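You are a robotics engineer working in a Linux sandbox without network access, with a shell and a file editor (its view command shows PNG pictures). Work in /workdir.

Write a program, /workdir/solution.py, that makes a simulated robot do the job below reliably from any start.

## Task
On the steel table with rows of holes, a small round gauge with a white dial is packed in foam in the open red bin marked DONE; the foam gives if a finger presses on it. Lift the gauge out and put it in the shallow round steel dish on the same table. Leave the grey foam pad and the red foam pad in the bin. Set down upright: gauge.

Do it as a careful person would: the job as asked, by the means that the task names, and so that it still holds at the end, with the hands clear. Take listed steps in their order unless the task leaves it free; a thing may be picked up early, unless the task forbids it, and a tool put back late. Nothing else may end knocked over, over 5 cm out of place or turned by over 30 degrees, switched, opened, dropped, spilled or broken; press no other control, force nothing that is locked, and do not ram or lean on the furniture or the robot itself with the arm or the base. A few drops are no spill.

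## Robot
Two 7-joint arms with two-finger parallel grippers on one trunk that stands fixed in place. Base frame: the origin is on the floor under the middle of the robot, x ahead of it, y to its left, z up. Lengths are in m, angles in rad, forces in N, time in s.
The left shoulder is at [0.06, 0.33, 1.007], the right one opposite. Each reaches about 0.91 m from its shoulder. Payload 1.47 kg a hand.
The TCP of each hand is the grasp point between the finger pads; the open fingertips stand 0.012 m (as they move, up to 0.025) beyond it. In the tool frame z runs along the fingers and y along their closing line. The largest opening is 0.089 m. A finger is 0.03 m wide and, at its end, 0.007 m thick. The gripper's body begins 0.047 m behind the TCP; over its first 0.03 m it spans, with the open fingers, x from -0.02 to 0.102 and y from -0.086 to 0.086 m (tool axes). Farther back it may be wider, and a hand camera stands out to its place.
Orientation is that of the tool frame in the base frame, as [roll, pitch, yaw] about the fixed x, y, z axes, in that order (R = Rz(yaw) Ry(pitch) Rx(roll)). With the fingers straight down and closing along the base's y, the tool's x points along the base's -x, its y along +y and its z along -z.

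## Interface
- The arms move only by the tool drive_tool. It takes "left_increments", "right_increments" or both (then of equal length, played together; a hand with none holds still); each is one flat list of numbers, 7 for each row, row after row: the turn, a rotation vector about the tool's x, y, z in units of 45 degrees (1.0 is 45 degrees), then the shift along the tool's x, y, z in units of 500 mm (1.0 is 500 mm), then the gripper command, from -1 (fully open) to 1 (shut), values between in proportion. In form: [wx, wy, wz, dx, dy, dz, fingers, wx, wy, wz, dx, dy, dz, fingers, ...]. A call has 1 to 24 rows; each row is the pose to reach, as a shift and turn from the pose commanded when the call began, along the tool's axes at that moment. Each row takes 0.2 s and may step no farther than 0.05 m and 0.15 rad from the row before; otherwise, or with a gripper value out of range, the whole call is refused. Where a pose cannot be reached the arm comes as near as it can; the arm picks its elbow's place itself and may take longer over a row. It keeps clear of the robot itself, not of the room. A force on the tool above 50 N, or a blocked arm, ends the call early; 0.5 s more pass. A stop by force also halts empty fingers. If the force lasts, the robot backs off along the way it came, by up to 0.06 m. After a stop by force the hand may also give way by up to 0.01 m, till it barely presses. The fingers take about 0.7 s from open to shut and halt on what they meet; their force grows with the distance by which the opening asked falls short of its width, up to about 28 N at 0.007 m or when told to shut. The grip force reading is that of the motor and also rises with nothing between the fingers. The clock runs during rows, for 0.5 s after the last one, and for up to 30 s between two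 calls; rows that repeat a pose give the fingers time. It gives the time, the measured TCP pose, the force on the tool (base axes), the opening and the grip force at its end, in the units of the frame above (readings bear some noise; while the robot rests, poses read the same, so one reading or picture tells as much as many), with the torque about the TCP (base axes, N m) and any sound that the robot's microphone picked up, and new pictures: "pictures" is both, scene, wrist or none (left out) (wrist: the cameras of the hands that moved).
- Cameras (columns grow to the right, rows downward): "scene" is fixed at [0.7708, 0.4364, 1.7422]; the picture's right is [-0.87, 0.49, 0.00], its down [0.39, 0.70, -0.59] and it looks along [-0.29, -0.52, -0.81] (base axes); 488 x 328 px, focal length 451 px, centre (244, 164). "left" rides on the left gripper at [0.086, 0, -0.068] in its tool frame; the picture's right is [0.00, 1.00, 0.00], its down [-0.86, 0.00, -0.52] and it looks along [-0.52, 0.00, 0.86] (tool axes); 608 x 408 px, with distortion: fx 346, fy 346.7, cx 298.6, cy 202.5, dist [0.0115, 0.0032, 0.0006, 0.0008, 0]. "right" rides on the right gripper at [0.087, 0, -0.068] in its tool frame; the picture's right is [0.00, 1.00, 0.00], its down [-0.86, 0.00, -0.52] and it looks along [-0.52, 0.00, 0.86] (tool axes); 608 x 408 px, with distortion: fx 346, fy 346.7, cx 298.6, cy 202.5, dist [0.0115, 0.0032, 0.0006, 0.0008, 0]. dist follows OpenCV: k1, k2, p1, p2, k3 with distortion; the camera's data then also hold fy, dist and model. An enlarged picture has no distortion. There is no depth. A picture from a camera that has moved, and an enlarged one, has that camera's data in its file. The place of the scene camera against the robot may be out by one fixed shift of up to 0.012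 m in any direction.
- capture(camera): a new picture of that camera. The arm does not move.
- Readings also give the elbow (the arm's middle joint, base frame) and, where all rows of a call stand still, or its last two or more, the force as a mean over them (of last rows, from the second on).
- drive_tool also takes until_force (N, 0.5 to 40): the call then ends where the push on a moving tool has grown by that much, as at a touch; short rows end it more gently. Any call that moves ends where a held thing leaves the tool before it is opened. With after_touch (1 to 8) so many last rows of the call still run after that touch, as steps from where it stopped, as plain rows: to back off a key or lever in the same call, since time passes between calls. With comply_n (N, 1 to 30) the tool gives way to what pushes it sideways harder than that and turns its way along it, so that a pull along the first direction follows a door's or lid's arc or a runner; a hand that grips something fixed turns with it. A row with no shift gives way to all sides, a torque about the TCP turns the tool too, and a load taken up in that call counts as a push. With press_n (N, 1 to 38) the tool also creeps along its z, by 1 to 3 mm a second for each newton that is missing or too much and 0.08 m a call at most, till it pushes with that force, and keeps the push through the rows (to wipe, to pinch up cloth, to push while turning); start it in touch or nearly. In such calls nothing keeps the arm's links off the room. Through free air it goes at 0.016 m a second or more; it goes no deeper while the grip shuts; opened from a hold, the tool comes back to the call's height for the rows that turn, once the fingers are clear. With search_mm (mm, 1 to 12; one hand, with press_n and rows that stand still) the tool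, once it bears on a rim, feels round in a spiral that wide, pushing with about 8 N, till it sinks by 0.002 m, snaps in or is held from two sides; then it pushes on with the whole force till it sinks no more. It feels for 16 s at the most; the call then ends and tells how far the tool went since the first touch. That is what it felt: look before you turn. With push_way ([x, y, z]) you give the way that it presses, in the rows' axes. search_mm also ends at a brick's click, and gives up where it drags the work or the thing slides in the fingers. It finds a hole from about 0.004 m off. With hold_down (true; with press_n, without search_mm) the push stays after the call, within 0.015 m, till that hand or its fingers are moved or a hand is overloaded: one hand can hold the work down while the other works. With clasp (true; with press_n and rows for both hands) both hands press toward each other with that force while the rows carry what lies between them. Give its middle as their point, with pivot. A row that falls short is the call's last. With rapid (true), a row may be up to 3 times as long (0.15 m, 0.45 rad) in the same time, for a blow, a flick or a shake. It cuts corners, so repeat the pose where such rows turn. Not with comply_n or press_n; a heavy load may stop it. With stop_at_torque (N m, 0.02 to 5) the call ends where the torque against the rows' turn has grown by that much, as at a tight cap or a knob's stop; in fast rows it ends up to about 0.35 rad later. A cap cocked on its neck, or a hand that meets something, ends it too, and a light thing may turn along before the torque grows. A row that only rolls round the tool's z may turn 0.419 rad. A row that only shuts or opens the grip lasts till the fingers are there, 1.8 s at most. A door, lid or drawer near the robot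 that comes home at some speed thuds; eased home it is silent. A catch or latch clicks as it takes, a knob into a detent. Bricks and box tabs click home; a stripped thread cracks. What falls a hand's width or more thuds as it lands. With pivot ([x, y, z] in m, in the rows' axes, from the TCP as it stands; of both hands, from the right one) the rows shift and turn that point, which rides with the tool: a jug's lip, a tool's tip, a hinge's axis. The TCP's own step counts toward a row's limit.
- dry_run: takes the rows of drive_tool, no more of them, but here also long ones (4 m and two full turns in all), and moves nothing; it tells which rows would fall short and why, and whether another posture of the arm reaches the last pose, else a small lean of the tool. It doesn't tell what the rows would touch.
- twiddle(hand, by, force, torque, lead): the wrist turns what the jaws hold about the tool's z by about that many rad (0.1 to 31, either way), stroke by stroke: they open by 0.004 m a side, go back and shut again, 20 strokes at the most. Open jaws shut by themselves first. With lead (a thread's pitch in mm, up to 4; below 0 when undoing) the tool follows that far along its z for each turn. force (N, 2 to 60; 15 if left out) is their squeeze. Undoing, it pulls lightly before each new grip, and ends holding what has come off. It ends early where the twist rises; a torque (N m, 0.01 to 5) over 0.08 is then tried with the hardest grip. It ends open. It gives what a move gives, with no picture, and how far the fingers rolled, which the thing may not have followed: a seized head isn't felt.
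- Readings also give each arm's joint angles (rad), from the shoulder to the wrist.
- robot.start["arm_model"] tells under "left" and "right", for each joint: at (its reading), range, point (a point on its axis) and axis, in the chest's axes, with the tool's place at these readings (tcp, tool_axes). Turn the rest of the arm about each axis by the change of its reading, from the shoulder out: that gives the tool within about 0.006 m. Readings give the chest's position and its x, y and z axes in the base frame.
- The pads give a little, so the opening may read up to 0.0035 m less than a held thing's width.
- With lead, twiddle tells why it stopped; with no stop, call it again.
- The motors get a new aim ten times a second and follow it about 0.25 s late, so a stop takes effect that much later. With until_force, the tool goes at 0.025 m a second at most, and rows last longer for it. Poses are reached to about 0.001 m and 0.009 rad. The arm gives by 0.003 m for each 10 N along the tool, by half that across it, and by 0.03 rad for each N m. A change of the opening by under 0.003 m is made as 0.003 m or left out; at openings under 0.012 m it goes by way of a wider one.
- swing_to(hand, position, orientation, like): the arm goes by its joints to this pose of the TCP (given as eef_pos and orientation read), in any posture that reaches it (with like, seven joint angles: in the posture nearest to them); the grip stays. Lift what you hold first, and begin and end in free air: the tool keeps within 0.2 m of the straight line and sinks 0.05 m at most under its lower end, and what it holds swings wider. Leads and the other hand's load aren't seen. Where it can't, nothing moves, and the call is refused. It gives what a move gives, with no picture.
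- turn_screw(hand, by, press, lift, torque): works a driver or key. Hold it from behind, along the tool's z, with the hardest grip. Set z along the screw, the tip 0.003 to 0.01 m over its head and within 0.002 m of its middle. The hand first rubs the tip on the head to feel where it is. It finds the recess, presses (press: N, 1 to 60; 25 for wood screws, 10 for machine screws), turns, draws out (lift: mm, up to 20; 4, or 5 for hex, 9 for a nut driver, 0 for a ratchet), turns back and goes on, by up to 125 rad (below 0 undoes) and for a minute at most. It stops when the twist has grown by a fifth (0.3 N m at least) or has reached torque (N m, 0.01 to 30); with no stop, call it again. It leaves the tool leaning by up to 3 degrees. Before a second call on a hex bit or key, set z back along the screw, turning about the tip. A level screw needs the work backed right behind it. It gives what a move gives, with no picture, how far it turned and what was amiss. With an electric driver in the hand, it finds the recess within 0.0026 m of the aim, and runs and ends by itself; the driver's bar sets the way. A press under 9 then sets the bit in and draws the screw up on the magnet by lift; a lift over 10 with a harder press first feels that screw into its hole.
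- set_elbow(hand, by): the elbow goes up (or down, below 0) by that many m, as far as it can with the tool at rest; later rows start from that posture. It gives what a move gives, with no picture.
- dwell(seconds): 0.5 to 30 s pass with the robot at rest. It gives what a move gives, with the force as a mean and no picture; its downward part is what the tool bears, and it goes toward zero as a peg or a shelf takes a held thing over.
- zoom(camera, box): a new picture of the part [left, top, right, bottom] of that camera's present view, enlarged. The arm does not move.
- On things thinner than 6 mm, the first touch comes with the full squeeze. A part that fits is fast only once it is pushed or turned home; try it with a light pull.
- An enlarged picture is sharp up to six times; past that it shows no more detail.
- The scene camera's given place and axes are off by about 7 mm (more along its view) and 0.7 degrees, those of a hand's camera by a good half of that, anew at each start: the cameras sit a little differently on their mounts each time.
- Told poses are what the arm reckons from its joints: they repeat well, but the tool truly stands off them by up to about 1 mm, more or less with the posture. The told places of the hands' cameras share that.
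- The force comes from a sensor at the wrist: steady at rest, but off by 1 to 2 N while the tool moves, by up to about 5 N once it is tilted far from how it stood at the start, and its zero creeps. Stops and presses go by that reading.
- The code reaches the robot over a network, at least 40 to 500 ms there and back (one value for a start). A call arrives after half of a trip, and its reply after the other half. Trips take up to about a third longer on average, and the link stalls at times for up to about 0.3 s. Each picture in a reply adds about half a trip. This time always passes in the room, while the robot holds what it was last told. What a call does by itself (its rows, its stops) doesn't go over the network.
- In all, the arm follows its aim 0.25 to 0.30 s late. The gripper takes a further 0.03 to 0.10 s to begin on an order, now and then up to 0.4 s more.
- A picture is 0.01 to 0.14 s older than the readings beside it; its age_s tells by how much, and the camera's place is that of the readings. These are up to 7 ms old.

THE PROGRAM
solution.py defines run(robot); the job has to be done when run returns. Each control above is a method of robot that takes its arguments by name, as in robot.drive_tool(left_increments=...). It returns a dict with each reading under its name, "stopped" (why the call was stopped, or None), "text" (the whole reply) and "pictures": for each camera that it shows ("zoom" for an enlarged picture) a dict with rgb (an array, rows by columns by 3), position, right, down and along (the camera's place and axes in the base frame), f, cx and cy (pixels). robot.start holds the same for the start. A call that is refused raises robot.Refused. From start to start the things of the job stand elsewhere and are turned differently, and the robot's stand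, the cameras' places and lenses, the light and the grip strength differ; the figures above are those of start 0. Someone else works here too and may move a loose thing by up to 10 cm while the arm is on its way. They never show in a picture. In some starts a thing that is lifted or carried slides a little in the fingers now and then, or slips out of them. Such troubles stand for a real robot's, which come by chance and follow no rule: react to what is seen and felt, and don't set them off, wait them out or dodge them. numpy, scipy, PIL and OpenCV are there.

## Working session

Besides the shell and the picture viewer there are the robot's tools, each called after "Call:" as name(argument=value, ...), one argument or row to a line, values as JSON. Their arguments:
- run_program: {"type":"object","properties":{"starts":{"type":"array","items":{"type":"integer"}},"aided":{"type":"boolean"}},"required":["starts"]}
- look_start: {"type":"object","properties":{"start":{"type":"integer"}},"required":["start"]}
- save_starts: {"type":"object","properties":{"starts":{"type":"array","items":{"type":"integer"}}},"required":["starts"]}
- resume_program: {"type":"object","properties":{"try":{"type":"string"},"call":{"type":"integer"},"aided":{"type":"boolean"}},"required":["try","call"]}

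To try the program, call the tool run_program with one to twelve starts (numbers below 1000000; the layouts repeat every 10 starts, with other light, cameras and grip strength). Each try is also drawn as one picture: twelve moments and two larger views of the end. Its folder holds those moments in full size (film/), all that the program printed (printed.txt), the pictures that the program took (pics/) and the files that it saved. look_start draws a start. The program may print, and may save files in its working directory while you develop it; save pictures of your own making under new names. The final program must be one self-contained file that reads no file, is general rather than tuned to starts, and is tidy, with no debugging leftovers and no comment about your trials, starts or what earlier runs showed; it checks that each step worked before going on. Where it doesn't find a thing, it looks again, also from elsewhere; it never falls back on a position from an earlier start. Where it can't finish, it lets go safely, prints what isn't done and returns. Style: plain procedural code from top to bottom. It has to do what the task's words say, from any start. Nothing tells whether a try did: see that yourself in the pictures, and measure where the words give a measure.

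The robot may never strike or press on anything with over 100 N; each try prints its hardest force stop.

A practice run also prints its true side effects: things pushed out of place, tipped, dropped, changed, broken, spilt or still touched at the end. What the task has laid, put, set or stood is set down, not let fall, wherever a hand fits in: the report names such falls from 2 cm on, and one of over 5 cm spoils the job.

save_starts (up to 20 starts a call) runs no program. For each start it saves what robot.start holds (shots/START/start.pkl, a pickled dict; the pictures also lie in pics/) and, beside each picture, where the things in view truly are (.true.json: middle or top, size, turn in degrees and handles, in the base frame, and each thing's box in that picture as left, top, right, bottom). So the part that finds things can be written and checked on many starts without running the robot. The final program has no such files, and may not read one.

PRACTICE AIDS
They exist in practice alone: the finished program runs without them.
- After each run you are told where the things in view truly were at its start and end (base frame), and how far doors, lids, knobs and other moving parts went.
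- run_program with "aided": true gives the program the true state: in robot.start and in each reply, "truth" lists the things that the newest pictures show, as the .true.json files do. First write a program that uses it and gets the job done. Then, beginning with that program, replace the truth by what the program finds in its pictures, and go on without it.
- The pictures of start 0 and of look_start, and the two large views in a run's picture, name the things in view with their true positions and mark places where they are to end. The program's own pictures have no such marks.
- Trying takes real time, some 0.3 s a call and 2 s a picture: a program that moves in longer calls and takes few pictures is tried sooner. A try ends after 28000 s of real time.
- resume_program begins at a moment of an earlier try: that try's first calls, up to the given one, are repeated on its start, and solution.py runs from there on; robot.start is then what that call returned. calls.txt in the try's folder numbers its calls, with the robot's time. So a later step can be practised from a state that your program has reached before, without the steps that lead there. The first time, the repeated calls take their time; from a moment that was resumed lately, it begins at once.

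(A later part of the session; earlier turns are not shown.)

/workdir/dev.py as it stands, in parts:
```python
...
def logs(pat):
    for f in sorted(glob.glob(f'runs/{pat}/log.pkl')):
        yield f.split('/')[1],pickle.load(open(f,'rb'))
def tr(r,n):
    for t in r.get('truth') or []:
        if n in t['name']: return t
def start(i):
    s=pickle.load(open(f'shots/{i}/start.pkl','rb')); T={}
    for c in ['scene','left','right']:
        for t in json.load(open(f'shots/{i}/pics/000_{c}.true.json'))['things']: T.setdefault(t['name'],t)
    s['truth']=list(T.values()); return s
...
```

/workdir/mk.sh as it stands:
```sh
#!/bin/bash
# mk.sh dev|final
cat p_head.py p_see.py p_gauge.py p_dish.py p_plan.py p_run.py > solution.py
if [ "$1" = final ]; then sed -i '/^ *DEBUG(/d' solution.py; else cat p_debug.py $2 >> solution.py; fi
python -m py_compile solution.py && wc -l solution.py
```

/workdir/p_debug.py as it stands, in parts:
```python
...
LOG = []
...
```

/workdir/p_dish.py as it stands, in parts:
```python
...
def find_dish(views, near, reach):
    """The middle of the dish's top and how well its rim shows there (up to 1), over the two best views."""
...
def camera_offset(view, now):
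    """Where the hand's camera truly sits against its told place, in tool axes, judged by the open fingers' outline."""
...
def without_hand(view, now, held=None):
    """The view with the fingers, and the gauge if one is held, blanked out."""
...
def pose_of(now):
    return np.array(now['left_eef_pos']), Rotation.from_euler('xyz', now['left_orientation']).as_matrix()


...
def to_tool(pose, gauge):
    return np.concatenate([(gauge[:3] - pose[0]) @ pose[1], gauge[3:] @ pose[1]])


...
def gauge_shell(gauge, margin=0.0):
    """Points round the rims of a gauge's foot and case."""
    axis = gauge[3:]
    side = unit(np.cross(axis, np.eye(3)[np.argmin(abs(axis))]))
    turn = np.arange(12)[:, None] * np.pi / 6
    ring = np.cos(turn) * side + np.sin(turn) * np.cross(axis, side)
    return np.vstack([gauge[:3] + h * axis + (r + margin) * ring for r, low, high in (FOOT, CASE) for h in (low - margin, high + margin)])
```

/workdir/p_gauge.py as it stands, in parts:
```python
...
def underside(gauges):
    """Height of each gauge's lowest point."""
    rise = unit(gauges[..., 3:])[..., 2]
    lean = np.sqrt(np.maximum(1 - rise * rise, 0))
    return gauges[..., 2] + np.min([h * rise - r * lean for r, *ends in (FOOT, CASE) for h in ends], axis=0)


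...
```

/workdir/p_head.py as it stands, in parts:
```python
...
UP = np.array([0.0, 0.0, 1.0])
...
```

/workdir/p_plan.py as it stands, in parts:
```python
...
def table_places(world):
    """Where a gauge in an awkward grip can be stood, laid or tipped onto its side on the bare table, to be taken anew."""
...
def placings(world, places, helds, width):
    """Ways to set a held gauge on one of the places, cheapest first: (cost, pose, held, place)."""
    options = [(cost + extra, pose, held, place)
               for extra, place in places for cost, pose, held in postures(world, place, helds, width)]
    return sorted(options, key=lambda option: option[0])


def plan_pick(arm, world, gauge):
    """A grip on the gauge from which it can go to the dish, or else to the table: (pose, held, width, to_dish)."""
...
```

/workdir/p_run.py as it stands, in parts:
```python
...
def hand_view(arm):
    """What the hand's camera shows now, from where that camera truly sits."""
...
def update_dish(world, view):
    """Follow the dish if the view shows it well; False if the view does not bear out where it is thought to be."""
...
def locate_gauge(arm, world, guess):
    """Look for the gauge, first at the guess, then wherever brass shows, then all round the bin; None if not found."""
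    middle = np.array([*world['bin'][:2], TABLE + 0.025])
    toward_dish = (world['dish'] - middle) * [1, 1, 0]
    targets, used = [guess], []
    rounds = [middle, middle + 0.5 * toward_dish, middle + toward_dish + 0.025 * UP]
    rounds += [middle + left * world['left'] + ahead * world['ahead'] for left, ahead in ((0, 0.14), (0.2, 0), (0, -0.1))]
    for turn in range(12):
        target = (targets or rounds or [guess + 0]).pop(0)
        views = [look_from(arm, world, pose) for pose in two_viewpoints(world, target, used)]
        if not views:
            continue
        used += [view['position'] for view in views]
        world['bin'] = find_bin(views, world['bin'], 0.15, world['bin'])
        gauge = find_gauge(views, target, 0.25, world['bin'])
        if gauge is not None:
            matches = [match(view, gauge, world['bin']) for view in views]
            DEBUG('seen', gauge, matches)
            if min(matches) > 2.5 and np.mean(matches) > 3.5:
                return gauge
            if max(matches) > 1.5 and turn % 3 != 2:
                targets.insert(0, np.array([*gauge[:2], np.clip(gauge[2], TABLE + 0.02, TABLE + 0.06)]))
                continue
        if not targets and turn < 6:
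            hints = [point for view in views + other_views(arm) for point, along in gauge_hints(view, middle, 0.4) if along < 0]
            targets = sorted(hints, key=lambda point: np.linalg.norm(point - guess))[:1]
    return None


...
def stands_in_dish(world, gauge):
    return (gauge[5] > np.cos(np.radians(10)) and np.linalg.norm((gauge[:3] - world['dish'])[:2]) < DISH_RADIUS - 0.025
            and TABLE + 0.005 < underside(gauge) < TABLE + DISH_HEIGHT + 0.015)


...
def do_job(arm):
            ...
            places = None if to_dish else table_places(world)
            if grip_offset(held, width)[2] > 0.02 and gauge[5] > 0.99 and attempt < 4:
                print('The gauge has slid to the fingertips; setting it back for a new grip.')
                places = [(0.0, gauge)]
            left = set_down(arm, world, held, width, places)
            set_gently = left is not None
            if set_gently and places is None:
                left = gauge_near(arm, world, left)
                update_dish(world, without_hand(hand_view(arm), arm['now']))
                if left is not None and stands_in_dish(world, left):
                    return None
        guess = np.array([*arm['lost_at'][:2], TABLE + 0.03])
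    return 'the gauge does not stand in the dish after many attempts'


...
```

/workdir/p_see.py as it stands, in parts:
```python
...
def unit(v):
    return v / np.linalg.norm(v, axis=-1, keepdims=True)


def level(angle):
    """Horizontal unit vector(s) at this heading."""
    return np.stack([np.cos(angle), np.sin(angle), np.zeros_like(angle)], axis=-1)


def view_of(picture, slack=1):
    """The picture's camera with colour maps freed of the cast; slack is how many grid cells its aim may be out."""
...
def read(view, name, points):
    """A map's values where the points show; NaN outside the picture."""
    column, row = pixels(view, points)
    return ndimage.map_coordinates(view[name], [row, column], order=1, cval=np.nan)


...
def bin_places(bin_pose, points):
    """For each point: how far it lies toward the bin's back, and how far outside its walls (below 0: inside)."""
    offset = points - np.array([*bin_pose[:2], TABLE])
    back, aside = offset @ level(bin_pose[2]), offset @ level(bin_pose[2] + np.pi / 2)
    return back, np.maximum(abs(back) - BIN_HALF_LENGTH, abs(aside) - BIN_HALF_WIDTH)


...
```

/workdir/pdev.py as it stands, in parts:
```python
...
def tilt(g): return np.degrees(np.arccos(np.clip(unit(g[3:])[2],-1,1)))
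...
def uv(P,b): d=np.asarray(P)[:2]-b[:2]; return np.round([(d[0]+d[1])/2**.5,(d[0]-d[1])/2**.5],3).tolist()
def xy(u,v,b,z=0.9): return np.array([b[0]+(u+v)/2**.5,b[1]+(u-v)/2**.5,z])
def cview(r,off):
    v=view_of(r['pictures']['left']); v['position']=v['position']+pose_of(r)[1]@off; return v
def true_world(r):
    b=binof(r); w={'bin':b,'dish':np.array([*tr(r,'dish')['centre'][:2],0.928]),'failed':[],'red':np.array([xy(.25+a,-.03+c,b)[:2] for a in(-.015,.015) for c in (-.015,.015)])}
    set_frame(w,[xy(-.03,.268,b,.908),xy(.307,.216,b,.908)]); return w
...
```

```bash
cd /workdir && cat > t5.py <<'EOF'
exec(open('pdev.py').read())
rng=np.random.default_rng(1)
rows={}
for p in ('017_*','018_*','019_*'):
  for n,L in logs(p):
    off,fit=max((camera_offset(view_of(r['pictures']['left']),r) for r in L[:5] if 'left' in (r.get('pictures') or {}) and r['left_grip_width']>0.086),key=lambda a:a[1])
    for r in L:
        D=tr(r,'dish'); G=tr(r,'gauge')
        if not(D and G and 'left' in (r.get('pictures') or {})) or G['tilt']>6: continue
        d=np.r_[D['centre'][:2],.928]; dist=np.linalg.norm((G['centre']-d)[:2]); z=G['centre'][2]
        if r['left_grip_width']<.05 and dist<.08 and z>.98: kind='hover' if z>1.015 else 'lowhover'
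        elif r['left_grip_width']<.05 and dist<.02 and z<.965: kind='touch'
        elif .055<r['left_grip_width']<.07 and dist<.02: kind='after'
        else: continue
        held=to_tool(pose_of(r),np.r_[G['centre'],UP]) if kind!='after' else None
        v=without_hand(cview(r,off),r,held)
        w={'dish':d+[.002,0,0]}; ok=update_dish(w,v); e0=np.linalg.norm(w['dish']-d); rim=find_dish([v],d,.008)[1]
        res=[]
        for k in range(4):
            w={'dish':d+rng.uniform(.025,.1)*level(rng.uniform(0,6.3))}; ok2=update_dish(w,v); e=np.linalg.norm(w['dish']-d)
            res.append('found' if e<.01 else 'doubt' if not ok2 else 'MISS')
        rows.setdefault(kind,[]).append((ok,e0*1e3,rim,-v['along'][2],res))
for k,R in rows.items():
    print(k,len(R),'ok',sum(r[0] for r in R),'err',np.percentile([r[1] for r in R],[50,100]).round(),'rim',np.percentile([r[2] for r in R],[0,25,50,100]).round(2),'down',np.percentile([r[3] for r in R],[0,100]).round(2),{x:sum(r[4].count(x) for r in R) for x in ('found','doubt','MISS')})
EOF
python t5.py
```

```text
hover 10 ok 9 err [2. 3.] rim [0.21 0.4  0.46 0.54] down [0.01 0.6 ] {'found': 28, 'doubt': 12, 'MISS': 0}
touch 15 ok 15 err [ 2. 18.] rim [0.31 0.35 0.36 0.43] down [0.01 0.94] {'found': 15, 'doubt': 41, 'MISS': 4}
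after 15 ok 12 err [2. 4.] rim [0.15 0.26 0.34 0.59] down [0.01 0.94] {'found': 16, 'doubt': 44, 'MISS': 0}
lowhover 6 ok 6 err [2. 4.] rim [0.44 0.46 0.46 0.48] down [0.42 0.95] {'found': 24, 'doubt': 0, 'MISS': 0}
```

```bash
cd /workdir && python - <<'EOF'
s=open('p_run.py').read()
s=s.replace("""                update_dish(world, without_hand(hand_view(arm), arm['now']))
                if left is not None and stands_in_dish(world, left):""","""                dish_seen = update_dish(world, without_hand(hand_view(arm), arm['now']))
                if left is not None and dish_seen and stands_in_dish(world, left):""")
open('p_run.py','w').write(s)
EOF
cat > x3.py <<'EOF'
def RNG(): return np.random.default_rng(int(LOG[0]['left_eef_pos'][2]*1e4+LOG[0]['left_eef_pos'][1]*1e6))
_survey,_locate=survey,locate_gauge
CALLS=[]
def survey(arm):
    w=_survey(arm); r=RNG(); d=r.uniform(.06,.1)*level(r.uniform(0,6.3)); w['dish']=w['dish']+d
    open('debug.txt','a').write(f'FAKE dish {d.round(3)}\n'); return w
def locate_gauge(arm,world,guess):
    g=_locate(arm,world,guess)
    if not CALLS:
        CALLS.append(1); r=RNG(); r.uniform(size=5); d=r.uniform(.02,.1)*level(r.uniform(0,6.3)); g[:3]+=d; world['bin']=world['bin']+[*d[:2],0]
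        open('debug.txt','a').write(f'FAKE bin {d.round(3)}\n')
    return g
EOF
./mk.sh dev x3.py
```

```text
1123 solution.py
```

Call:
run_program(
  starts=[25,27,28,29],
  aided=true,
)

```text
start 25: the program ran to its end; ended at 67 s after 21 calls; force stops 0; side effects: none; picture: runs/020_start25/film.png
truly, at the start (base frame, m): screw-in compression gauge middle [0.424, 0.141, 0.933], turned -45.0 degrees; magnetic parts dish middle [0.52, 0.021, 0.914], turned 125.0 degrees; foam applicator middle [0.461, 0.178, 0.922]; scouring pad middle [0.387, 0.105, 0.915]; finished parts bin middle [0.424, 0.141, 0.937], turned -45.0 degrees; red valve spring retainer middle [0.58, 0.339, 0.955], slid to -0.0 (shut 0.0, open 0.016); valve spring middle [0.58, 0.339, 0.917], turned -45.0 degrees
truly, at the end (base frame, m): screw-in compression gauge middle [0.521, 0.021, 0.957], turned -54.0 degrees; magnetic parts dish middle [0.52, 0.021, 0.914], turned 125.0 degrees; foam applicator middle [0.462, 0.179, 0.922]; scouring pad middle [0.388, 0.105, 0.915]; finished parts bin middle [0.424, 0.141, 0.937], turned -45.0 degrees; valve spring middle [0.58, 0.339, 0.917], turned -45.0 degrees
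truly, parts that move: red valve spring retainer slides from 0 (shut) to 16 (open) mm: -0 at the start, -0 to -0 on the way, -0 at the end
The gauge is not where it was.
The gauge stands upright in the dish.

start 27: the program ran to its end; ended at 102 s after 30 calls; force stops 0; side effects: none; picture: runs/020_start27/film.png
truly, at the start (base frame, m): screw-in compression gauge middle [0.495, 0.142, 0.933], turned -45.0 degrees; magnetic parts dish middle [0.707, 0.058, 0.914], turned 158.0 degrees; foam applicator middle [0.532, 0.178, 0.922]; scouring pad middle [0.458, 0.105, 0.915]; finished parts bin middle [0.495, 0.142, 0.937], turned -45.0 degrees
truly, at the end (base frame, m): screw-in compression gauge middle [0.707, 0.058, 0.957], turned -46.0 degrees; magnetic parts dish middle [0.707, 0.058, 0.914], turned 158.0 degrees; foam applicator middle [0.533, 0.178, 0.922]; scouring pad middle [0.459, 0.103, 0.915]; finished parts bin middle [0.496, 0.14, 0.937], turned -45.0 degrees; red valve spring retainer middle [0.65, 0.34, 0.955], slid to -0.0 (shut 0.0, open 0.016); valve spring middle [0.65, 0.34, 0.917], turned -45.0 degrees
truly, parts that move: red valve spring retainer slides from 0 (shut) to 16 (open) mm: -0 at the start, -0 to -0 on the way, -0 at the end
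The gauge is not where it was.
The fingers did not close on the gauge.
The gauge stands upright in the dish.

start 28: the program ran to its end; ended at 69 s after 21 calls; force stops 0; side effects: none; picture: runs/020_start28/film.png
truly, at the start (base frame, m): screw-in compression gauge middle [0.46, 0.177, 0.933], turned -45.0 degrees; magnetic parts dish middle [0.679, 0.176, 0.914], turned -124.0 degrees; foam applicator middle [0.496, 0.214, 0.922]; scouring pad middle [0.423, 0.14, 0.915]; finished parts bin middle [0.46, 0.177, 0.937], turned -45.0 degrees; red valve spring retainer middle [0.615, 0.375, 0.955], slid to -0.0 (shut 0.0, open 0.016)
truly, at the end (base frame, m): screw-in compression gauge middle [0.677, 0.178, 0.957], turned -46.0 degrees; magnetic parts dish middle [0.679, 0.176, 0.914], turned -124.0 degrees; foam applicator middle [0.497, 0.214, 0.922]; scouring pad middle [0.423, 0.14, 0.915]; red valve spring retainer middle [0.615, 0.375, 0.955], slid to -0.0 (shut 0.0, open 0.016); finished parts bin middle [0.46, 0.177, 0.937], turned -45.0 degrees; valve spring middle [0.615, 0.375, 0.917], turned -45.0 degrees
truly, parts that move: red valve spring retainer slides from 0 (shut) to 16 (open) mm: -0 at the start, -0 to -0 on the way, -0 at the end
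The gauge is not where it was.
The gauge stands upright in the dish.

start 29: the program ran to its end; ended at 74 s after 21 calls; force stops 0; side effects: none; picture: runs/020_start29/film.png
truly, at the start (base frame, m): screw-in compression gauge middle [0.46, 0.106, 0.933], turned -45.0 degrees; magnetic parts dish middle [0.698, 0.2, 0.914], turned 120.0 degrees; foam applicator middle [0.496, 0.143, 0.922]; scouring pad middle [0.423, 0.07, 0.915]; finished parts bin middle [0.46, 0.106, 0.937], turned -45.0 degrees; plush toy middle [0.595, -0.296, 1.315], turned -20.0 degrees; red valve spring retainer middle [0.615, 0.304, 0.955], slid to -0.0 (shut 0.0, open 0.016); valve spring middle [0.615, 0.304, 0.917], turned -45.0 degrees
truly, at the end (base frame, m): screw-in compression gauge middle [0.697, 0.198, 0.957], turned -34.0 degrees; magnetic parts dish middle [0.698, 0.2, 0.914], turned 120.0 degrees; foam applicator middle [0.497, 0.144, 0.922]; scouring pad middle [0.423, 0.07, 0.915]; red valve spring retainer middle [0.615, 0.304, 0.955], slid to -0.0 (shut 0.0, open 0.016); valve spring middle [0.615, 0.304, 0.917], turned -45.0 degrees; finished parts bin middle [0.46, 0.106, 0.937], turned -45.0 degrees; plush toy middle [0.595, -0.296, 1.315], turned -20.0 degrees
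truly, parts that move: red valve spring retainer slides from 0 (shut) to 16 (open) mm: -0 at the start, -0 to -0 on the way, -0 at the end
The gauge is not where it was.
The gauge stands upright in the dish.
```

```bash
cd /workdir && cut -c1-150 runs/020_start27/debug.txt; grep -h near runs/020_start2[589]/debug.txt | cut -c1-120; cat > t3.py <<'EOF'
exec(open('pdev.py').read())
n,L=next(logs('020_start27'))
for r in L[:16]:
    if 'clock' in r: print(r['clock'],np.round(r['left_eef_pos'],3),r['left_contact_force'],r['left_grip_width'],(tr(r,'bin') or {}).get('centre'))
EOF
python t3.py
```

```text
FAKE dish [-0.054 -0.069  0.   ]
seen t20 [0.494, 0.141, 0.932] tilt 2 [5.135, 5.322] ([-1.0, -1.0, -1.0], 0)
FAKE bin [-0.093 -0.029  0.   ]
plan t20 [0.402, 0.112, 0.933] tilt 0 z 0.953 lean 28 twist 327 beta 28 off [0.0, 0.0, 0.0] w 0.044 dish True ([-93.0, -30.0, 0.0], 0)
near t27 [0.376, 0.113, 0.939] tilt 18 [1.731, 0.017] ([-119.0, -29.0, 6.0], 0)
seen t35 [0.499, 0.139, 0.931] tilt 9 [4.331, 5.665] ([4.0, -3.0, -2.0], 0)
plan t38 [0.497, 0.14, 0.93] tilt 0 z 0.950 lean 28 twist 208 beta 28 off [0.0, 0.0, 0.0] w 0.044 dish True ([2.0, -2.0, -3.0], 0)
near t48 [0.49, 0.142, 0.931] tilt 8 [7.488, 0.004] ([-5.0, -0.0, -2.0], 0)
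stop t52.9 stopped in row 10 (left hand): the force on the tool changed F [-0.2, 0.3, 0.8]
seen t65 [0.495, 0.14, 0.934] tilt 1 [4.315, 5.695] ([-1.0, 0.0, 1.0], 0)
plan t68 [0.495, 0.14, 0.934] tilt 0 z 0.954 lean 28 twist 337 beta 28 off [0.0, 0.0, 0.0] w 0.044 dish True ([-1.0, 0.0, 1.0], 0)
held t84 [0.495, 0.14, 1.033] tilt 1 8.949 ([-1.0, 0.0, -0.0], 1)
held t89 [0.649, 0.081, 0.997] tilt 0 8.46 ([0.0, -0.0, 0.0], 1)
stop t96.6 stopped in row 9 (left hand): the force on the tool changed  F [0.5, -0.3, 0.3]
held t97 [0.708, 0.058, 0.957] tilt 0 9.125 ([-0.0, 0.0, 0.0], 1)
touch t97 [0.708, 0.058, 0.957] tilt 0 [1.0, 0.0] ([-0.0, 0.0, 0.0], 1)
near t102 [0.707, 0.059, 0.957] tilt 1 [6.776, 0.002] ([-0.0, 1.0, -0.0], 0)
near t25 [0.427, 0.137, 0.931] tilt 8 [4.782, 0.02] ([3.0, -4.0, -2.0], 0)
near t42 [0.43, 0.134, 0.929] tilt 12 [5.958, 0.001] ([6.0, -7.0, -4.0], 0)
near t66 [0.518, 0.021, 0.957] tilt 2 [6.397, 0.002] ([-3.0, -0.0, 0.0], 0)
near t26 [0.41, 0.204, 0.935] tilt 16 [0.073, 0.02] ([-50.0, 27.0, 2.0], 0)
near t43 [0.465, 0.171, 0.929] tilt 13 [5.832, 0.0] ([5.0, -6.0, -4.0], 0)
near t69 [0.677, 0.177, 0.955] tilt 0 [5.361, 0.002] ([-0.0, -1.0, -2.0], 0)
near t27 [0.373, 0.114, 0.927] tilt 14 [0.61, 0.015] ([-87.0, 8.0, -6.0], 0)
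near t45 [0.464, 0.102, 0.93] tilt 10 [6.452, 0.001] ([4.0, -4.0, -3.0], 0)
near t74 [0.695, 0.198, 0.957] tilt 1 [5.834, 0.001] ([-2.0, 0.0, 0.0], 0)
0.0 [0.339 0.196 1.25 ] [0.1, -0.1, 0.0] 0.0889 [0.495, 0.142, 0.937]
3.4 [0.34  0.196 1.25 ] [0.1, -0.1, 0.2] 0.0889 [0.495, 0.142, 0.937]
9.3 [0.477 0.194 1.233] [-0.1, -0.2, 0.3] 0.0889 [0.495, 0.142, 0.937]
12.2 [0.549 0.193 1.226] [-0.3, -0.5, -0.1] 0.0889 [0.495, 0.142, 0.937]
16.3 [0.498 0.156 1.062] [0.1, 0.1, 0.1] 0.0889 [0.495, 0.142, 0.937]
19.6 [0.484 0.149 1.062] [0.0, 0.0, 0.3] 0.0889 [0.495, 0.142, 0.937]
27.4 [0.391 0.135 1.05 ] [-0.4, -0.5, 0.0] 0.0581 [0.495, 0.142, 0.937]
31.2 [0.411 0.126 1.06 ] [0.1, -0.1, -0.1] 0.0889 [0.495, 0.142, 0.937]
34.6 [0.396 0.129 1.06 ] [-0.2, -0.1, 0.1] 0.0889 [0.495, 0.142, 0.937]
38.1 [0.552 0.095 1.197] [0.2, -0.4, 0.3] 0.0889 [0.495, 0.142, 0.937]
46.7 [0.523 0.139 1.06 ] [0.0, -0.4, 0.7] 0.0581 [0.495, 0.142, 0.937]
47.9 [0.521 0.142 1.047] [0.2, -0.2, 0.9] 0.0581 [0.495, 0.142, 0.937]
52.9 [0.5   0.141 0.964] [-0.2, 0.3, 0.8] 0.0581 [0.495, 0.141, 0.937]
54.1 [0.5   0.141 0.964] [0.3, 0.2, 0.1] 0.0619 [0.496, 0.14, 0.937]
57.0 [0.524 0.143 1.061] [0.3, 0.0, 0.1] 0.0619 [0.496, 0.14, 0.937]
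62.0 [0.5   0.118 1.059] [-0.1, 0.0, 0.4] 0.0889 [0.496, 0.14, 0.937]
```

```bash
cd /workdir && python - <<'EOF'
s=open('p_run.py').read()
s=s.replace("""            if min(matches) > 2.5 and np.mean(matches) > 3.5:
                return gauge
            if max(matches) > 1.5 and turn % 3 != 2:""","""            aim_again = turn % 3 != 2
            off_centre = np.linalg.norm(gauge[:2] - target[:2]) > 0.05
            if min(matches) > 2.5 and np.mean(matches) > 3.5 and not (aim_again and off_centre):
                return gauge
            if max(matches) > 1.5 and aim_again:""")
open('p_run.py','w').write(s)
EOF
./mk.sh dev
```

```text
1113 solution.py
```

Call:
run_program(
  starts=[100,101,102,103,104,105,106,107,108,109,110,111],
)

```text
start 100: the program ran to its end; ended at 52 s after 16 calls; force stops 0; side effects: none; picture: runs/021_start100/film.png
truly, at the start (base frame, m): screw-in compression gauge middle [0.53, 0.106, 0.933], turned -45.0 degrees; magnetic parts dish middle [0.744, 0.04, 0.914], turned -113.0 degrees; foam applicator middle [0.567, 0.143, 0.922]; scouring pad middle [0.494, 0.07, 0.915]; finished parts bin middle [0.53, 0.106, 0.937], turned -45.0 degrees; red valve spring retainer middle [0.686, 0.304, 0.955], slid to -0.0 (shut 0.0, open 0.016); valve spring middle [0.686, 0.304, 0.917], turned -45.0 degrees
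truly, at the end (base frame, m): screw-in compression gauge middle [0.745, 0.039, 0.957], turned -34.0 degrees; magnetic parts dish middle [0.744, 0.04, 0.914], turned -113.0 degrees; foam applicator middle [0.568, 0.144, 0.922]; scouring pad middle [0.494, 0.07, 0.915]; finished parts bin middle [0.53, 0.106, 0.937], turned -45.0 degrees; red valve spring retainer middle [0.686, 0.304, 0.955], slid to -0.0 (shut 0.0, open 0.016); valve spring middle [0.686, 0.304, 0.917], turned -45.0 degrees
truly, parts that move: red valve spring retainer slides from 0 (shut) to 16 (open) mm: -0 at the start, -0 to -0 on the way, -0 at the end
The gauge stands upright in the dish.

start 101: the program ran to its end; ended at 52 s after 16 calls; force stops 0; side effects: none; picture: runs/021_start101/film.png
truly, at the start (base frame, m): screw-in compression gauge middle [0.424, 0.141, 0.933], turned -45.0 degrees; magnetic parts dish middle [0.687, 0.143, 0.914], turned -131.0 degrees; foam applicator middle [0.461, 0.178, 0.922]; scouring pad middle [0.387, 0.105, 0.915]; finished parts bin middle [0.424, 0.141, 0.937], turned -45.0 degrees; red valve spring retainer middle [0.58, 0.339, 0.955], slid to -0.0 (shut 0.0, open 0.016); valve spring middle [0.58, 0.339, 0.917], turned -45.0 degrees
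truly, at the end (base frame, m): screw-in compression gauge middle [0.686, 0.143, 0.957], turned -35.0 degrees; magnetic parts dish middle [0.687, 0.143, 0.914], turned -131.0 degrees; foam applicator middle [0.462, 0.179, 0.922]; scouring pad middle [0.388, 0.105, 0.915]; red valve spring retainer middle [0.58, 0.339, 0.955], slid to -0.0 (shut 0.0, open 0.016); valve spring middle [0.58, 0.339, 0.917], turned -45.0 degrees; finished parts bin middle [0.424, 0.141, 0.937], turned -45.0 degrees
truly, parts that move: red valve spring retainer slides from 0 (shut) to 16 (open) mm: -0 at the start, -0 to -0 on the way, -0 at the end
The gauge stands upright in the dish.

start 102: the program ran to its end; ended at 56 s after 16 calls; force stops 0; side effects: none; picture: runs/021_start102/film.png
truly, at the start (base frame, m): screw-in compression gauge middle [0.46, 0.106, 0.933], turned -45.0 degrees; magnetic parts dish middle [0.725, 0.106, 0.914], turned -95.0 degrees; foam applicator middle [0.496, 0.143, 0.922]; scouring pad middle [0.423, 0.069, 0.915]; finished parts bin middle [0.46, 0.106, 0.937], turned -45.0 degrees
truly, at the end (base frame, m): screw-in compression gauge middle [0.727, 0.107, 0.957], turned -34.0 degrees; magnetic parts dish middle [0.725, 0.106, 0.914], turned -95.0 degrees; foam applicator middle [0.497, 0.143, 0.922]; scouring pad middle [0.423, 0.069, 0.915]; red valve spring retainer middle [0.615, 0.304, 0.955], slid to -0.0 (shut 0.0, open 0.016); valve spring middle [0.615, 0.304, 0.917], turned -45.0 degrees; finished parts bin middle [0.46, 0.106, 0.937], turned -45.0 degrees
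truly, parts that move: red valve spring retainer slides from 0 (shut) to 16 (open) mm: -0 at the start, -0 to -0 on the way, -0 at the end
The gauge stands upright in the dish.

start 103: the program ran to its end; ended at 57 s after 16 calls; force stops 0; side effects: none; picture: runs/021_start103/film.png
truly, at the start (base frame, m): screw-in compression gauge middle [0.495, 0.071, 0.933], turned -45.0 degrees; magnetic parts dish middle [0.712, 0.005, 0.914], turned -88.0 degrees; foam applicator middle [0.532, 0.108, 0.922]; scouring pad middle [0.458, 0.034, 0.915]; finished parts bin middle [0.495, 0.071, 0.937], turned -45.0 degrees; red valve spring retainer middle [0.65, 0.269, 0.955], slid to -0.0 (shut 0.0, open 0.016); valve spring middle [0.65, 0.269, 0.917], turned -45.0 degrees
truly, at the end (base frame, m): screw-in compression gauge middle [0.711, 0.007, 0.957], turned -55.0 degrees; magnetic parts dish middle [0.712, 0.005, 0.914], turned -88.0 degrees; foam applicator middle [0.532, 0.108, 0.922]; scouring pad middle [0.458, 0.034, 0.915]; finished parts bin middle [0.495, 0.071, 0.937], turned -45.0 degrees; red valve spring retainer middle [0.65, 0.269, 0.955], slid to -0.0 (shut 0.0, open 0.016); valve spring middle [0.65, 0.269, 0.917], turned -45.0 degrees
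truly, parts that move: red valve spring retainer slides from 0 (shut) to 16 (open) mm: -0 at the start, -0 to -0 on the way, -0 at the end
The gauge stands upright in the dish.

start 104: the program ran to its end; ended at 54 s after 16 calls; force stops 0; side effects: none; picture: runs/021_start104/film.png
truly, at the start (base frame, m): screw-in compression gauge middle [0.46, 0.106, 0.933], turned -45.0 degrees; magnetic parts dish middle [0.681, 0.055, 0.914], turned -8.0 degrees; foam applicator middle [0.496, 0.143, 0.922]; scouring pad middle [0.423, 0.07, 0.915]; finished parts bin middle [0.46, 0.106, 0.937], turned -45.0 degrees; red valve spring retainer middle [0.615, 0.304, 0.955], slid to -0.0 (shut 0.0, open 0.016)
truly, at the end (base frame, m): screw-in compression gauge middle [0.681, 0.054, 0.957], turned -34.0 degrees; magnetic parts dish middle [0.681, 0.055, 0.914], turned -8.0 degrees; foam applicator middle [0.497, 0.144, 0.922]; scouring pad middle [0.423, 0.07, 0.915]; finished parts bin middle [0.46, 0.106, 0.937], turned -45.0 degrees; red valve spring retainer middle [0.615, 0.304, 0.955], slid to -0.0 (shut 0.0, open 0.016); valve spring middle [0.615, 0.304, 0.917], turned -45.0 degrees
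truly, parts that move: red valve spring retainer slides from 0 (shut) to 16 (open) mm: -0 at the start, -0 to -0 on the way, -0 at the end
The gauge stands upright in the dish.

start 105: the program ran to its end; ended at 51 s after 16 calls; force stops 0; side effects: none; picture: runs/021_start105/film.png
truly, at the start (base frame, m): screw-in compression gauge middle [0.424, 0.142, 0.933], turned -45.0 degrees; magnetic parts dish middle [0.52, 0.021, 0.914], turned 125.0 degrees; foam applicator middle [0.461, 0.178, 0.922]; scouring pad middle [0.387, 0.105, 0.915]; plush toy middle [0.56, -0.261, 1.315], turned -20.0 degrees; finished parts bin middle [0.424, 0.142, 0.937], turned -45.0 degrees; red valve spring retainer middle [0.58, 0.34, 0.955], slid to -0.0 (shut 0.0, open 0.016); valve spring middle [0.58, 0.34, 0.917], turned -45.0 degrees
truly, at the end (base frame, m): screw-in compression gauge middle [0.523, 0.02, 0.957], turned -55.0 degrees; magnetic parts dish middle [0.52, 0.021, 0.914], turned 125.0 degrees; foam applicator middle [0.462, 0.179, 0.922]; scouring pad middle [0.388, 0.105, 0.915]; finished parts bin middle [0.424, 0.142, 0.937], turned -45.0 degrees; plush toy middle [0.56, -0.261, 1.315], turned -20.0 degrees; red valve spring retainer middle [0.58, 0.34, 0.955], slid to -0.0 (shut 0.0, open 0.016); valve spring middle [0.58, 0.34, 0.917], turned -45.0 degrees
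truly, parts that move: red valve spring retainer slides from 0 (shut) to 16 (open) mm: -0 at the start, -0 to -0 on the way, -0 at the end
The gauge stands upright in the dish.

start 106: the program ran to its end; ended at 83 s after 26 calls; force stops 0; side effects: none; picture: runs/021_start106/film.png
truly, at the start (base frame, m): screw-in compression gauge middle [0.495, 0.071, 0.933], turned -45.0 degrees; magnetic parts dish middle [0.733, 0.029, 0.914], turned 26.0 degrees; foam applicator middle [0.532, 0.108, 0.922]; scouring pad middle [0.458, 0.034, 0.915]; finished parts bin middle [0.495, 0.071, 0.937], turned -45.0 degrees; plush toy middle [0.63, -0.332, 1.315], turned -20.0 degrees; red valve spring retainer middle [0.65, 0.269, 0.955], slid to -0.0 (shut 0.0, open 0.016)
truly, at the end (base frame, m): screw-in compression gauge middle [0.732, 0.028, 0.957], turned -35.0 degrees; magnetic parts dish middle [0.733, 0.029, 0.914], turned 26.0 degrees; foam applicator middle [0.532, 0.108, 0.922]; scouring pad middle [0.458, 0.034, 0.915]; red valve spring retainer middle [0.65, 0.269, 0.955], slid to -0.0 (shut 0.0, open 0.016); finished parts bin middle [0.495, 0.071, 0.937], turned -45.0 degrees; valve spring middle [0.65, 0.269, 0.917], turned -45.0 degrees; plush toy middle [0.63, -0.332, 1.315], turned -20.0 degrees
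truly, parts that move: red valve spring retainer slides from 0 (shut) to 16 (open) mm: -0 at the start, -0 to -0 on the way, -0 at the end
The gauge slipped out of the fingers.
The gauge stands upright in the dish.

start 107: the program ran to its end; ended at 58 s after 16 calls; force stops 0; side effects: none; picture: runs/021_start107/film.png
truly, at the start (base frame, m): screw-in compression gauge middle [0.495, 0.142, 0.933], turned -45.0 degrees; magnetic parts dish middle [0.707, 0.058, 0.914], turned 158.0 degrees; foam applicator middle [0.532, 0.178, 0.922]; scouring pad middle [0.458, 0.105, 0.915]; plush toy middle [0.63, -0.261, 1.315], turned -20.0 degrees; finished parts bin middle [0.495, 0.142, 0.937], turned -45.0 degrees; red valve spring retainer middle [0.65, 0.34, 0.955], slid to -0.0 (shut 0.0, open 0.016)
truly, at the end (base frame, m): screw-in compression gauge middle [0.71, 0.058, 0.957], turned -36.0 degrees; magnetic parts dish middle [0.707, 0.058, 0.914], turned 158.0 degrees; foam applicator middle [0.532, 0.179, 0.922]; scouring pad middle [0.458, 0.105, 0.915]; finished parts bin middle [0.495, 0.142, 0.937], turned -45.0 degrees; red valve spring retainer middle [0.65, 0.34, 0.955], slid to -0.0 (shut 0.0, open 0.016); valve spring middle [0.65, 0.34, 0.917], turned -45.0 degrees; plush toy middle [0.63, -0.261, 1.315], turned -20.0 degrees
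truly, parts that move: red valve spring retainer slides from 0 (shut) to 16 (open) mm: -0 at the start, -0 to -0 on the way, -0 at the end
The gauge stands upright in the dish.

start 108: the simulator could not run this start; take another

start 109: the program ran to its end; ended at 53 s after 16 calls; force stops 0; side effects: none; picture: runs/021_start109/film.png
truly, at the start (base frame, m): screw-in compression gauge middle [0.46, 0.106, 0.933], turned -45.0 degrees; magnetic parts dish middle [0.698, 0.2, 0.914], turned 120.0 degrees; foam applicator middle [0.496, 0.143, 0.922]; scouring pad middle [0.423, 0.07, 0.915]; finished parts bin middle [0.46, 0.106, 0.937], turned -45.0 degrees; red valve spring retainer middle [0.615, 0.304, 0.955], slid to -0.0 (shut 0.0, open 0.016); valve spring middle [0.615, 0.304, 0.917], turned -45.0 degrees
truly, at the end (base frame, m): screw-in compression gauge middle [0.698, 0.199, 0.957], turned -35.0 degrees; magnetic parts dish middle [0.698, 0.2, 0.914], turned 120.0 degrees; foam applicator middle [0.497, 0.144, 0.922]; scouring pad middle [0.423, 0.07, 0.915]; red valve spring retainer middle [0.615, 0.304, 0.955], slid to -0.0 (shut 0.0, open 0.016); valve spring middle [0.615, 0.304, 0.917], turned -45.0 degrees; finished parts bin middle [0.46, 0.106, 0.937], turned -45.0 degrees
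truly, parts that move: red valve spring retainer slides from 0 (shut) to 16 (open) mm: -0 at the start, -0 to -0 on the way, -0 at the end
The gauge stands upright in the dish.

start 110: the program ran to its end; ended at 57 s after 16 calls; force stops 0; side effects: none; picture: runs/021_start110/film.png
truly, at the start (base frame, m): screw-in compression gauge middle [0.53, 0.106, 0.933], turned -45.0 degrees; magnetic parts dish middle [0.744, 0.04, 0.914], turned -113.0 degrees; foam applicator middle [0.567, 0.143, 0.922]; scouring pad middle [0.494, 0.07, 0.915]; finished parts bin middle [0.53, 0.106, 0.937], turned -45.0 degrees; red valve spring retainer middle [0.686, 0.304, 0.955], slid to -0.0 (shut 0.0, open 0.016); plush toy middle [0.666, -0.296, 1.315], turned -20.0 degrees; valve spring middle [0.686, 0.304, 0.917], turned -45.0 degrees
truly, at the end (base frame, m): screw-in compression gauge middle [0.744, 0.039, 0.957], turned -50.0 degrees; magnetic parts dish middle [0.744, 0.04, 0.914], turned -113.0 degrees; foam applicator middle [0.568, 0.144, 0.922]; scouring pad middle [0.494, 0.07, 0.915]; finished parts bin middle [0.53, 0.106, 0.937], turned -45.0 degrees; red valve spring retainer middle [0.686, 0.304, 0.955], slid to -0.0 (shut 0.0, open 0.016); valve spring middle [0.686, 0.304, 0.917], turned -45.0 degrees; plush toy middle [0.666, -0.296, 1.315], turned -20.0 degrees
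truly, parts that move: red valve spring retainer slides from 0 (shut) to 16 (open) mm: -0 at the start, -0 to -0 on the way, -0 at the end
The gauge stands upright in the dish.

start 111: the program ran to its end; ended at 54 s after 16 calls; force stops 0; side effects: none; picture: runs/021_start111/film.png
truly, at the start (base frame, m): screw-in compression gauge middle [0.424, 0.142, 0.933], turned -45.0 degrees; magnetic parts dish middle [0.687, 0.143, 0.914], turned -131.0 degrees; foam applicator middle [0.461, 0.178, 0.922]; scouring pad middle [0.387, 0.105, 0.915]; finished parts bin middle [0.424, 0.142, 0.937], turned -45.0 degrees; red valve spring retainer middle [0.58, 0.34, 0.955], slid to -0.0 (shut 0.0, open 0.016); valve spring middle [0.58, 0.34, 0.917], turned -45.0 degrees
truly, at the end (base frame, m): screw-in compression gauge middle [0.69, 0.143, 0.957], turned -35.0 degrees; magnetic parts dish middle [0.687, 0.143, 0.914], turned -131.0 degrees; foam applicator middle [0.462, 0.18, 0.922]; scouring pad middle [0.387, 0.105, 0.915]; red valve spring retainer middle [0.58, 0.34, 0.955], slid to -0.0 (shut 0.0, open 0.016); valve spring middle [0.58, 0.34, 0.917], turned -45.0 degrees; finished parts bin middle [0.424, 0.142, 0.937], turned -45.0 degrees
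truly, parts that move: red valve spring retainer slides from 0 (shut) to 16 (open) mm: -0 at the start, -0 to -0 on the way, -0 at the end
The gauge stands upright in the dish.
```

```bash
cd /workdir && cat > t6.py <<'EOF'
exec(open('pdev.py').read())
from multiprocessing import Pool
def in_reach(arm,poses): return True
W=[true_world(start(i)) for i in range(10)]
def sample(k):
    rng=np.random.default_rng(k); w=W[k%10]; b=w['bin']
    while True:
        kind=rng.choice(['lie','down','up','dishlie','bin'],p=[.5,.12,.08,.1,.2])
        if kind=='dishlie': p=w['dish']+rng.uniform(0,.045)*level(rng.uniform(0,6.3))
        elif kind=='bin': p=xy(rng.uniform(-.04,.02),rng.uniform(-.03,.03),b)
        else: p=np.r_[b[:2]+(w['dish'][:2]-b[:2])*rng.uniform(.3,.9)+rng.normal(size=2)*.05,.9]
        ax={'down':-UP,'up':UP}.get(kind,unit(level(rng.uniform(0,6.3))+(rng.uniform(.15,.9) if kind=='bin' else .21)*UP))
        g=np.r_[p,ax]; g[2]+=p[2]-underside(g)+(kind=='bin')*(.004 if ax[2]>.4 else .02); S=gauge_shell(g); o=bin_places(b,S)[1]
        if kind=='bin':
            if o.max()<-.003: return kind,g,w
        elif kind=='dishlie' or (o.min()>0 and np.linalg.norm((S-w['dish'])[:,:2],axis=1).min()>.072 and all(np.linalg.norm((S-q)[:,:2],axis=1).min()>.05 for q in w['posts'])): return kind,g,w
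def work(k):
    kind,g0,w=sample(k); g=g0; chain=[]
    for step in range(4):
        p=plan_pick(None,w,g)
        if p is None: chain.append('NONE'); break
        if p[3]: chain.append('dish'); break
        o=placings(w,table_places(w),p[1][None],p[2])
        if not o: chain.append('NOPLACE'); break
        g=o[0][3].copy(); chain.append('table')
        if g[5]<0: g[3:]=unit(unit(g[3:]*[1,1,0])+.21*UP); g[2]+=.9-underside(g)
    return k,kind,chain,uv(g0[:3],w['bin']),round((np.degrees(np.arctan2(g0[4],g0[3]))+45)%360),round(tilt(g0))
if __name__=='__main__':
    with Pool(2) as P: R=P.map(work,range(160))
    from collections import Counter
    for kind in ('lie','down','up','dishlie','bin'): print(kind,dict(Counter('>'.join(r[2]) for r in R if r[1]==kind)))
    for r in R:
        if r[2][-1]!='dish': print(r)
EOF
time OMP_NUM_THREADS=1 OPENBLAS_NUM_THREADS=1 python t6.py
```

```text
lie {'table>dish': 18, 'dish': 21, 'table>table>dish': 3}
down {'NONE': 4, 'NOPLACE': 4, 'table>dish': 3, 'table>table>dish': 3, 'table>table>table>dish': 1}
up {'dish': 11}
dishlie {'table>dish': 15, 'dish': 13, 'NONE': 9, 'table>table>dish': 1}
bin {'dish': 29, 'table>dish': 8, 'NONE': 16, 'table>table>dish': 1}
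(10, np.str_('bin'), ['NONE'], [-0.028, 0.02], 99, 62)
(21, np.str_('dishlie'), ['NONE'], [0.163, 0.199], 77, 78)
(23, np.str_('bin'), ['NONE'], [-0.028, -0.017], 304, 63)
(35, np.str_('bin'), ['NONE'], [0.018, -0.017], 73, 56)
(37, np.str_('dishlie'), ['NONE'], [0.119, 0.219], 299, 78)
(38, np.str_('down'), ['NONE'], [-0.001, 0.133], 225, 180)
(39, np.str_('down'), ['NOPLACE'], [0.122, 0.101], 225, 180)
(40, np.str_('dishlie'), ['NONE'], [0.118, 0.226], 67, 78)
(42, np.str_('dishlie'), ['NONE'], [0.186, 0.207], 297, 78)
(44, np.str_('bin'), ['NONE'], [-0.03, -0.01], 290, 59)
(46, np.str_('bin'), ['NONE'], [-0.035, -0.014], 269, 50)
(53, np.str_('dishlie'), ['NONE'], [0.072, 0.22], 74, 78)
(66, np.str_('bin'), ['NONE'], [0.002, -0.026], 270, 63)
(70, np.str_('bin'), ['NONE'], [-0.03, 0.008], 258, 57)
(72, np.str_('bin'), ['NONE'], [-0.04, -0.016], 86, 56)
(73, np.str_('dishlie'), ['NONE'], [0.101, 0.213], 86, 78)
(74, np.str_('bin'), ['NONE'], [-0.009, 0.011], 287, 60)
(78, np.str_('down'), ['NONE'], [0.196, 0.018], 225, 180)
(80, np.str_('dishlie'), ['NONE'], [0.105, 0.198], 260, 78)
(86, np.str_('down'), ['NOPLACE'], [0.105, 0.078], 225, 180)
(87, np.str_('down'), ['NOPLACE'], [0.142, 0.123], 225, 180)
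(101, np.str_('bin'), ['NONE'], [-0.018, 0.017], 258, 70)
(108, np.str_('down'), ['NOPLACE'], [0.113, 0.042], 225, 180)
(116, np.str_('down'), ['NONE'], [0.007, 0.092], 225, 180)
(118, np.str_('bin'), ['NONE'], [0.016, -0.013], 123, 61)
(119, np.str_('bin'), ['NONE'], [0.004, 0.019], 97, 54)
(120, np.str_('bin'), ['NONE'], [-0.037, -0.015], 281, 60)
(133, np.str_('bin'), ['NONE'], [-0.009, -0.008], 253, 59)
(137, np.str_('bin'), ['NONE'], [-0.023, -0.004], 271, 63)
(138, np.str_('down'), ['NONE'], [0.033, 0.11], 225, 180)
(141, np.str_('dishlie'), ['NONE'], [0.219, 0.217], 110, 78)
(144, np.str_('dishlie'), ['NONE'], [0.121, 0.191], 78, 78)
(148, np.str_('bin'), ['NONE'], [0.012, -0.017], 266, 58)
real	2m11.556s
user	3m54.006s
sys	0m9.334s
```

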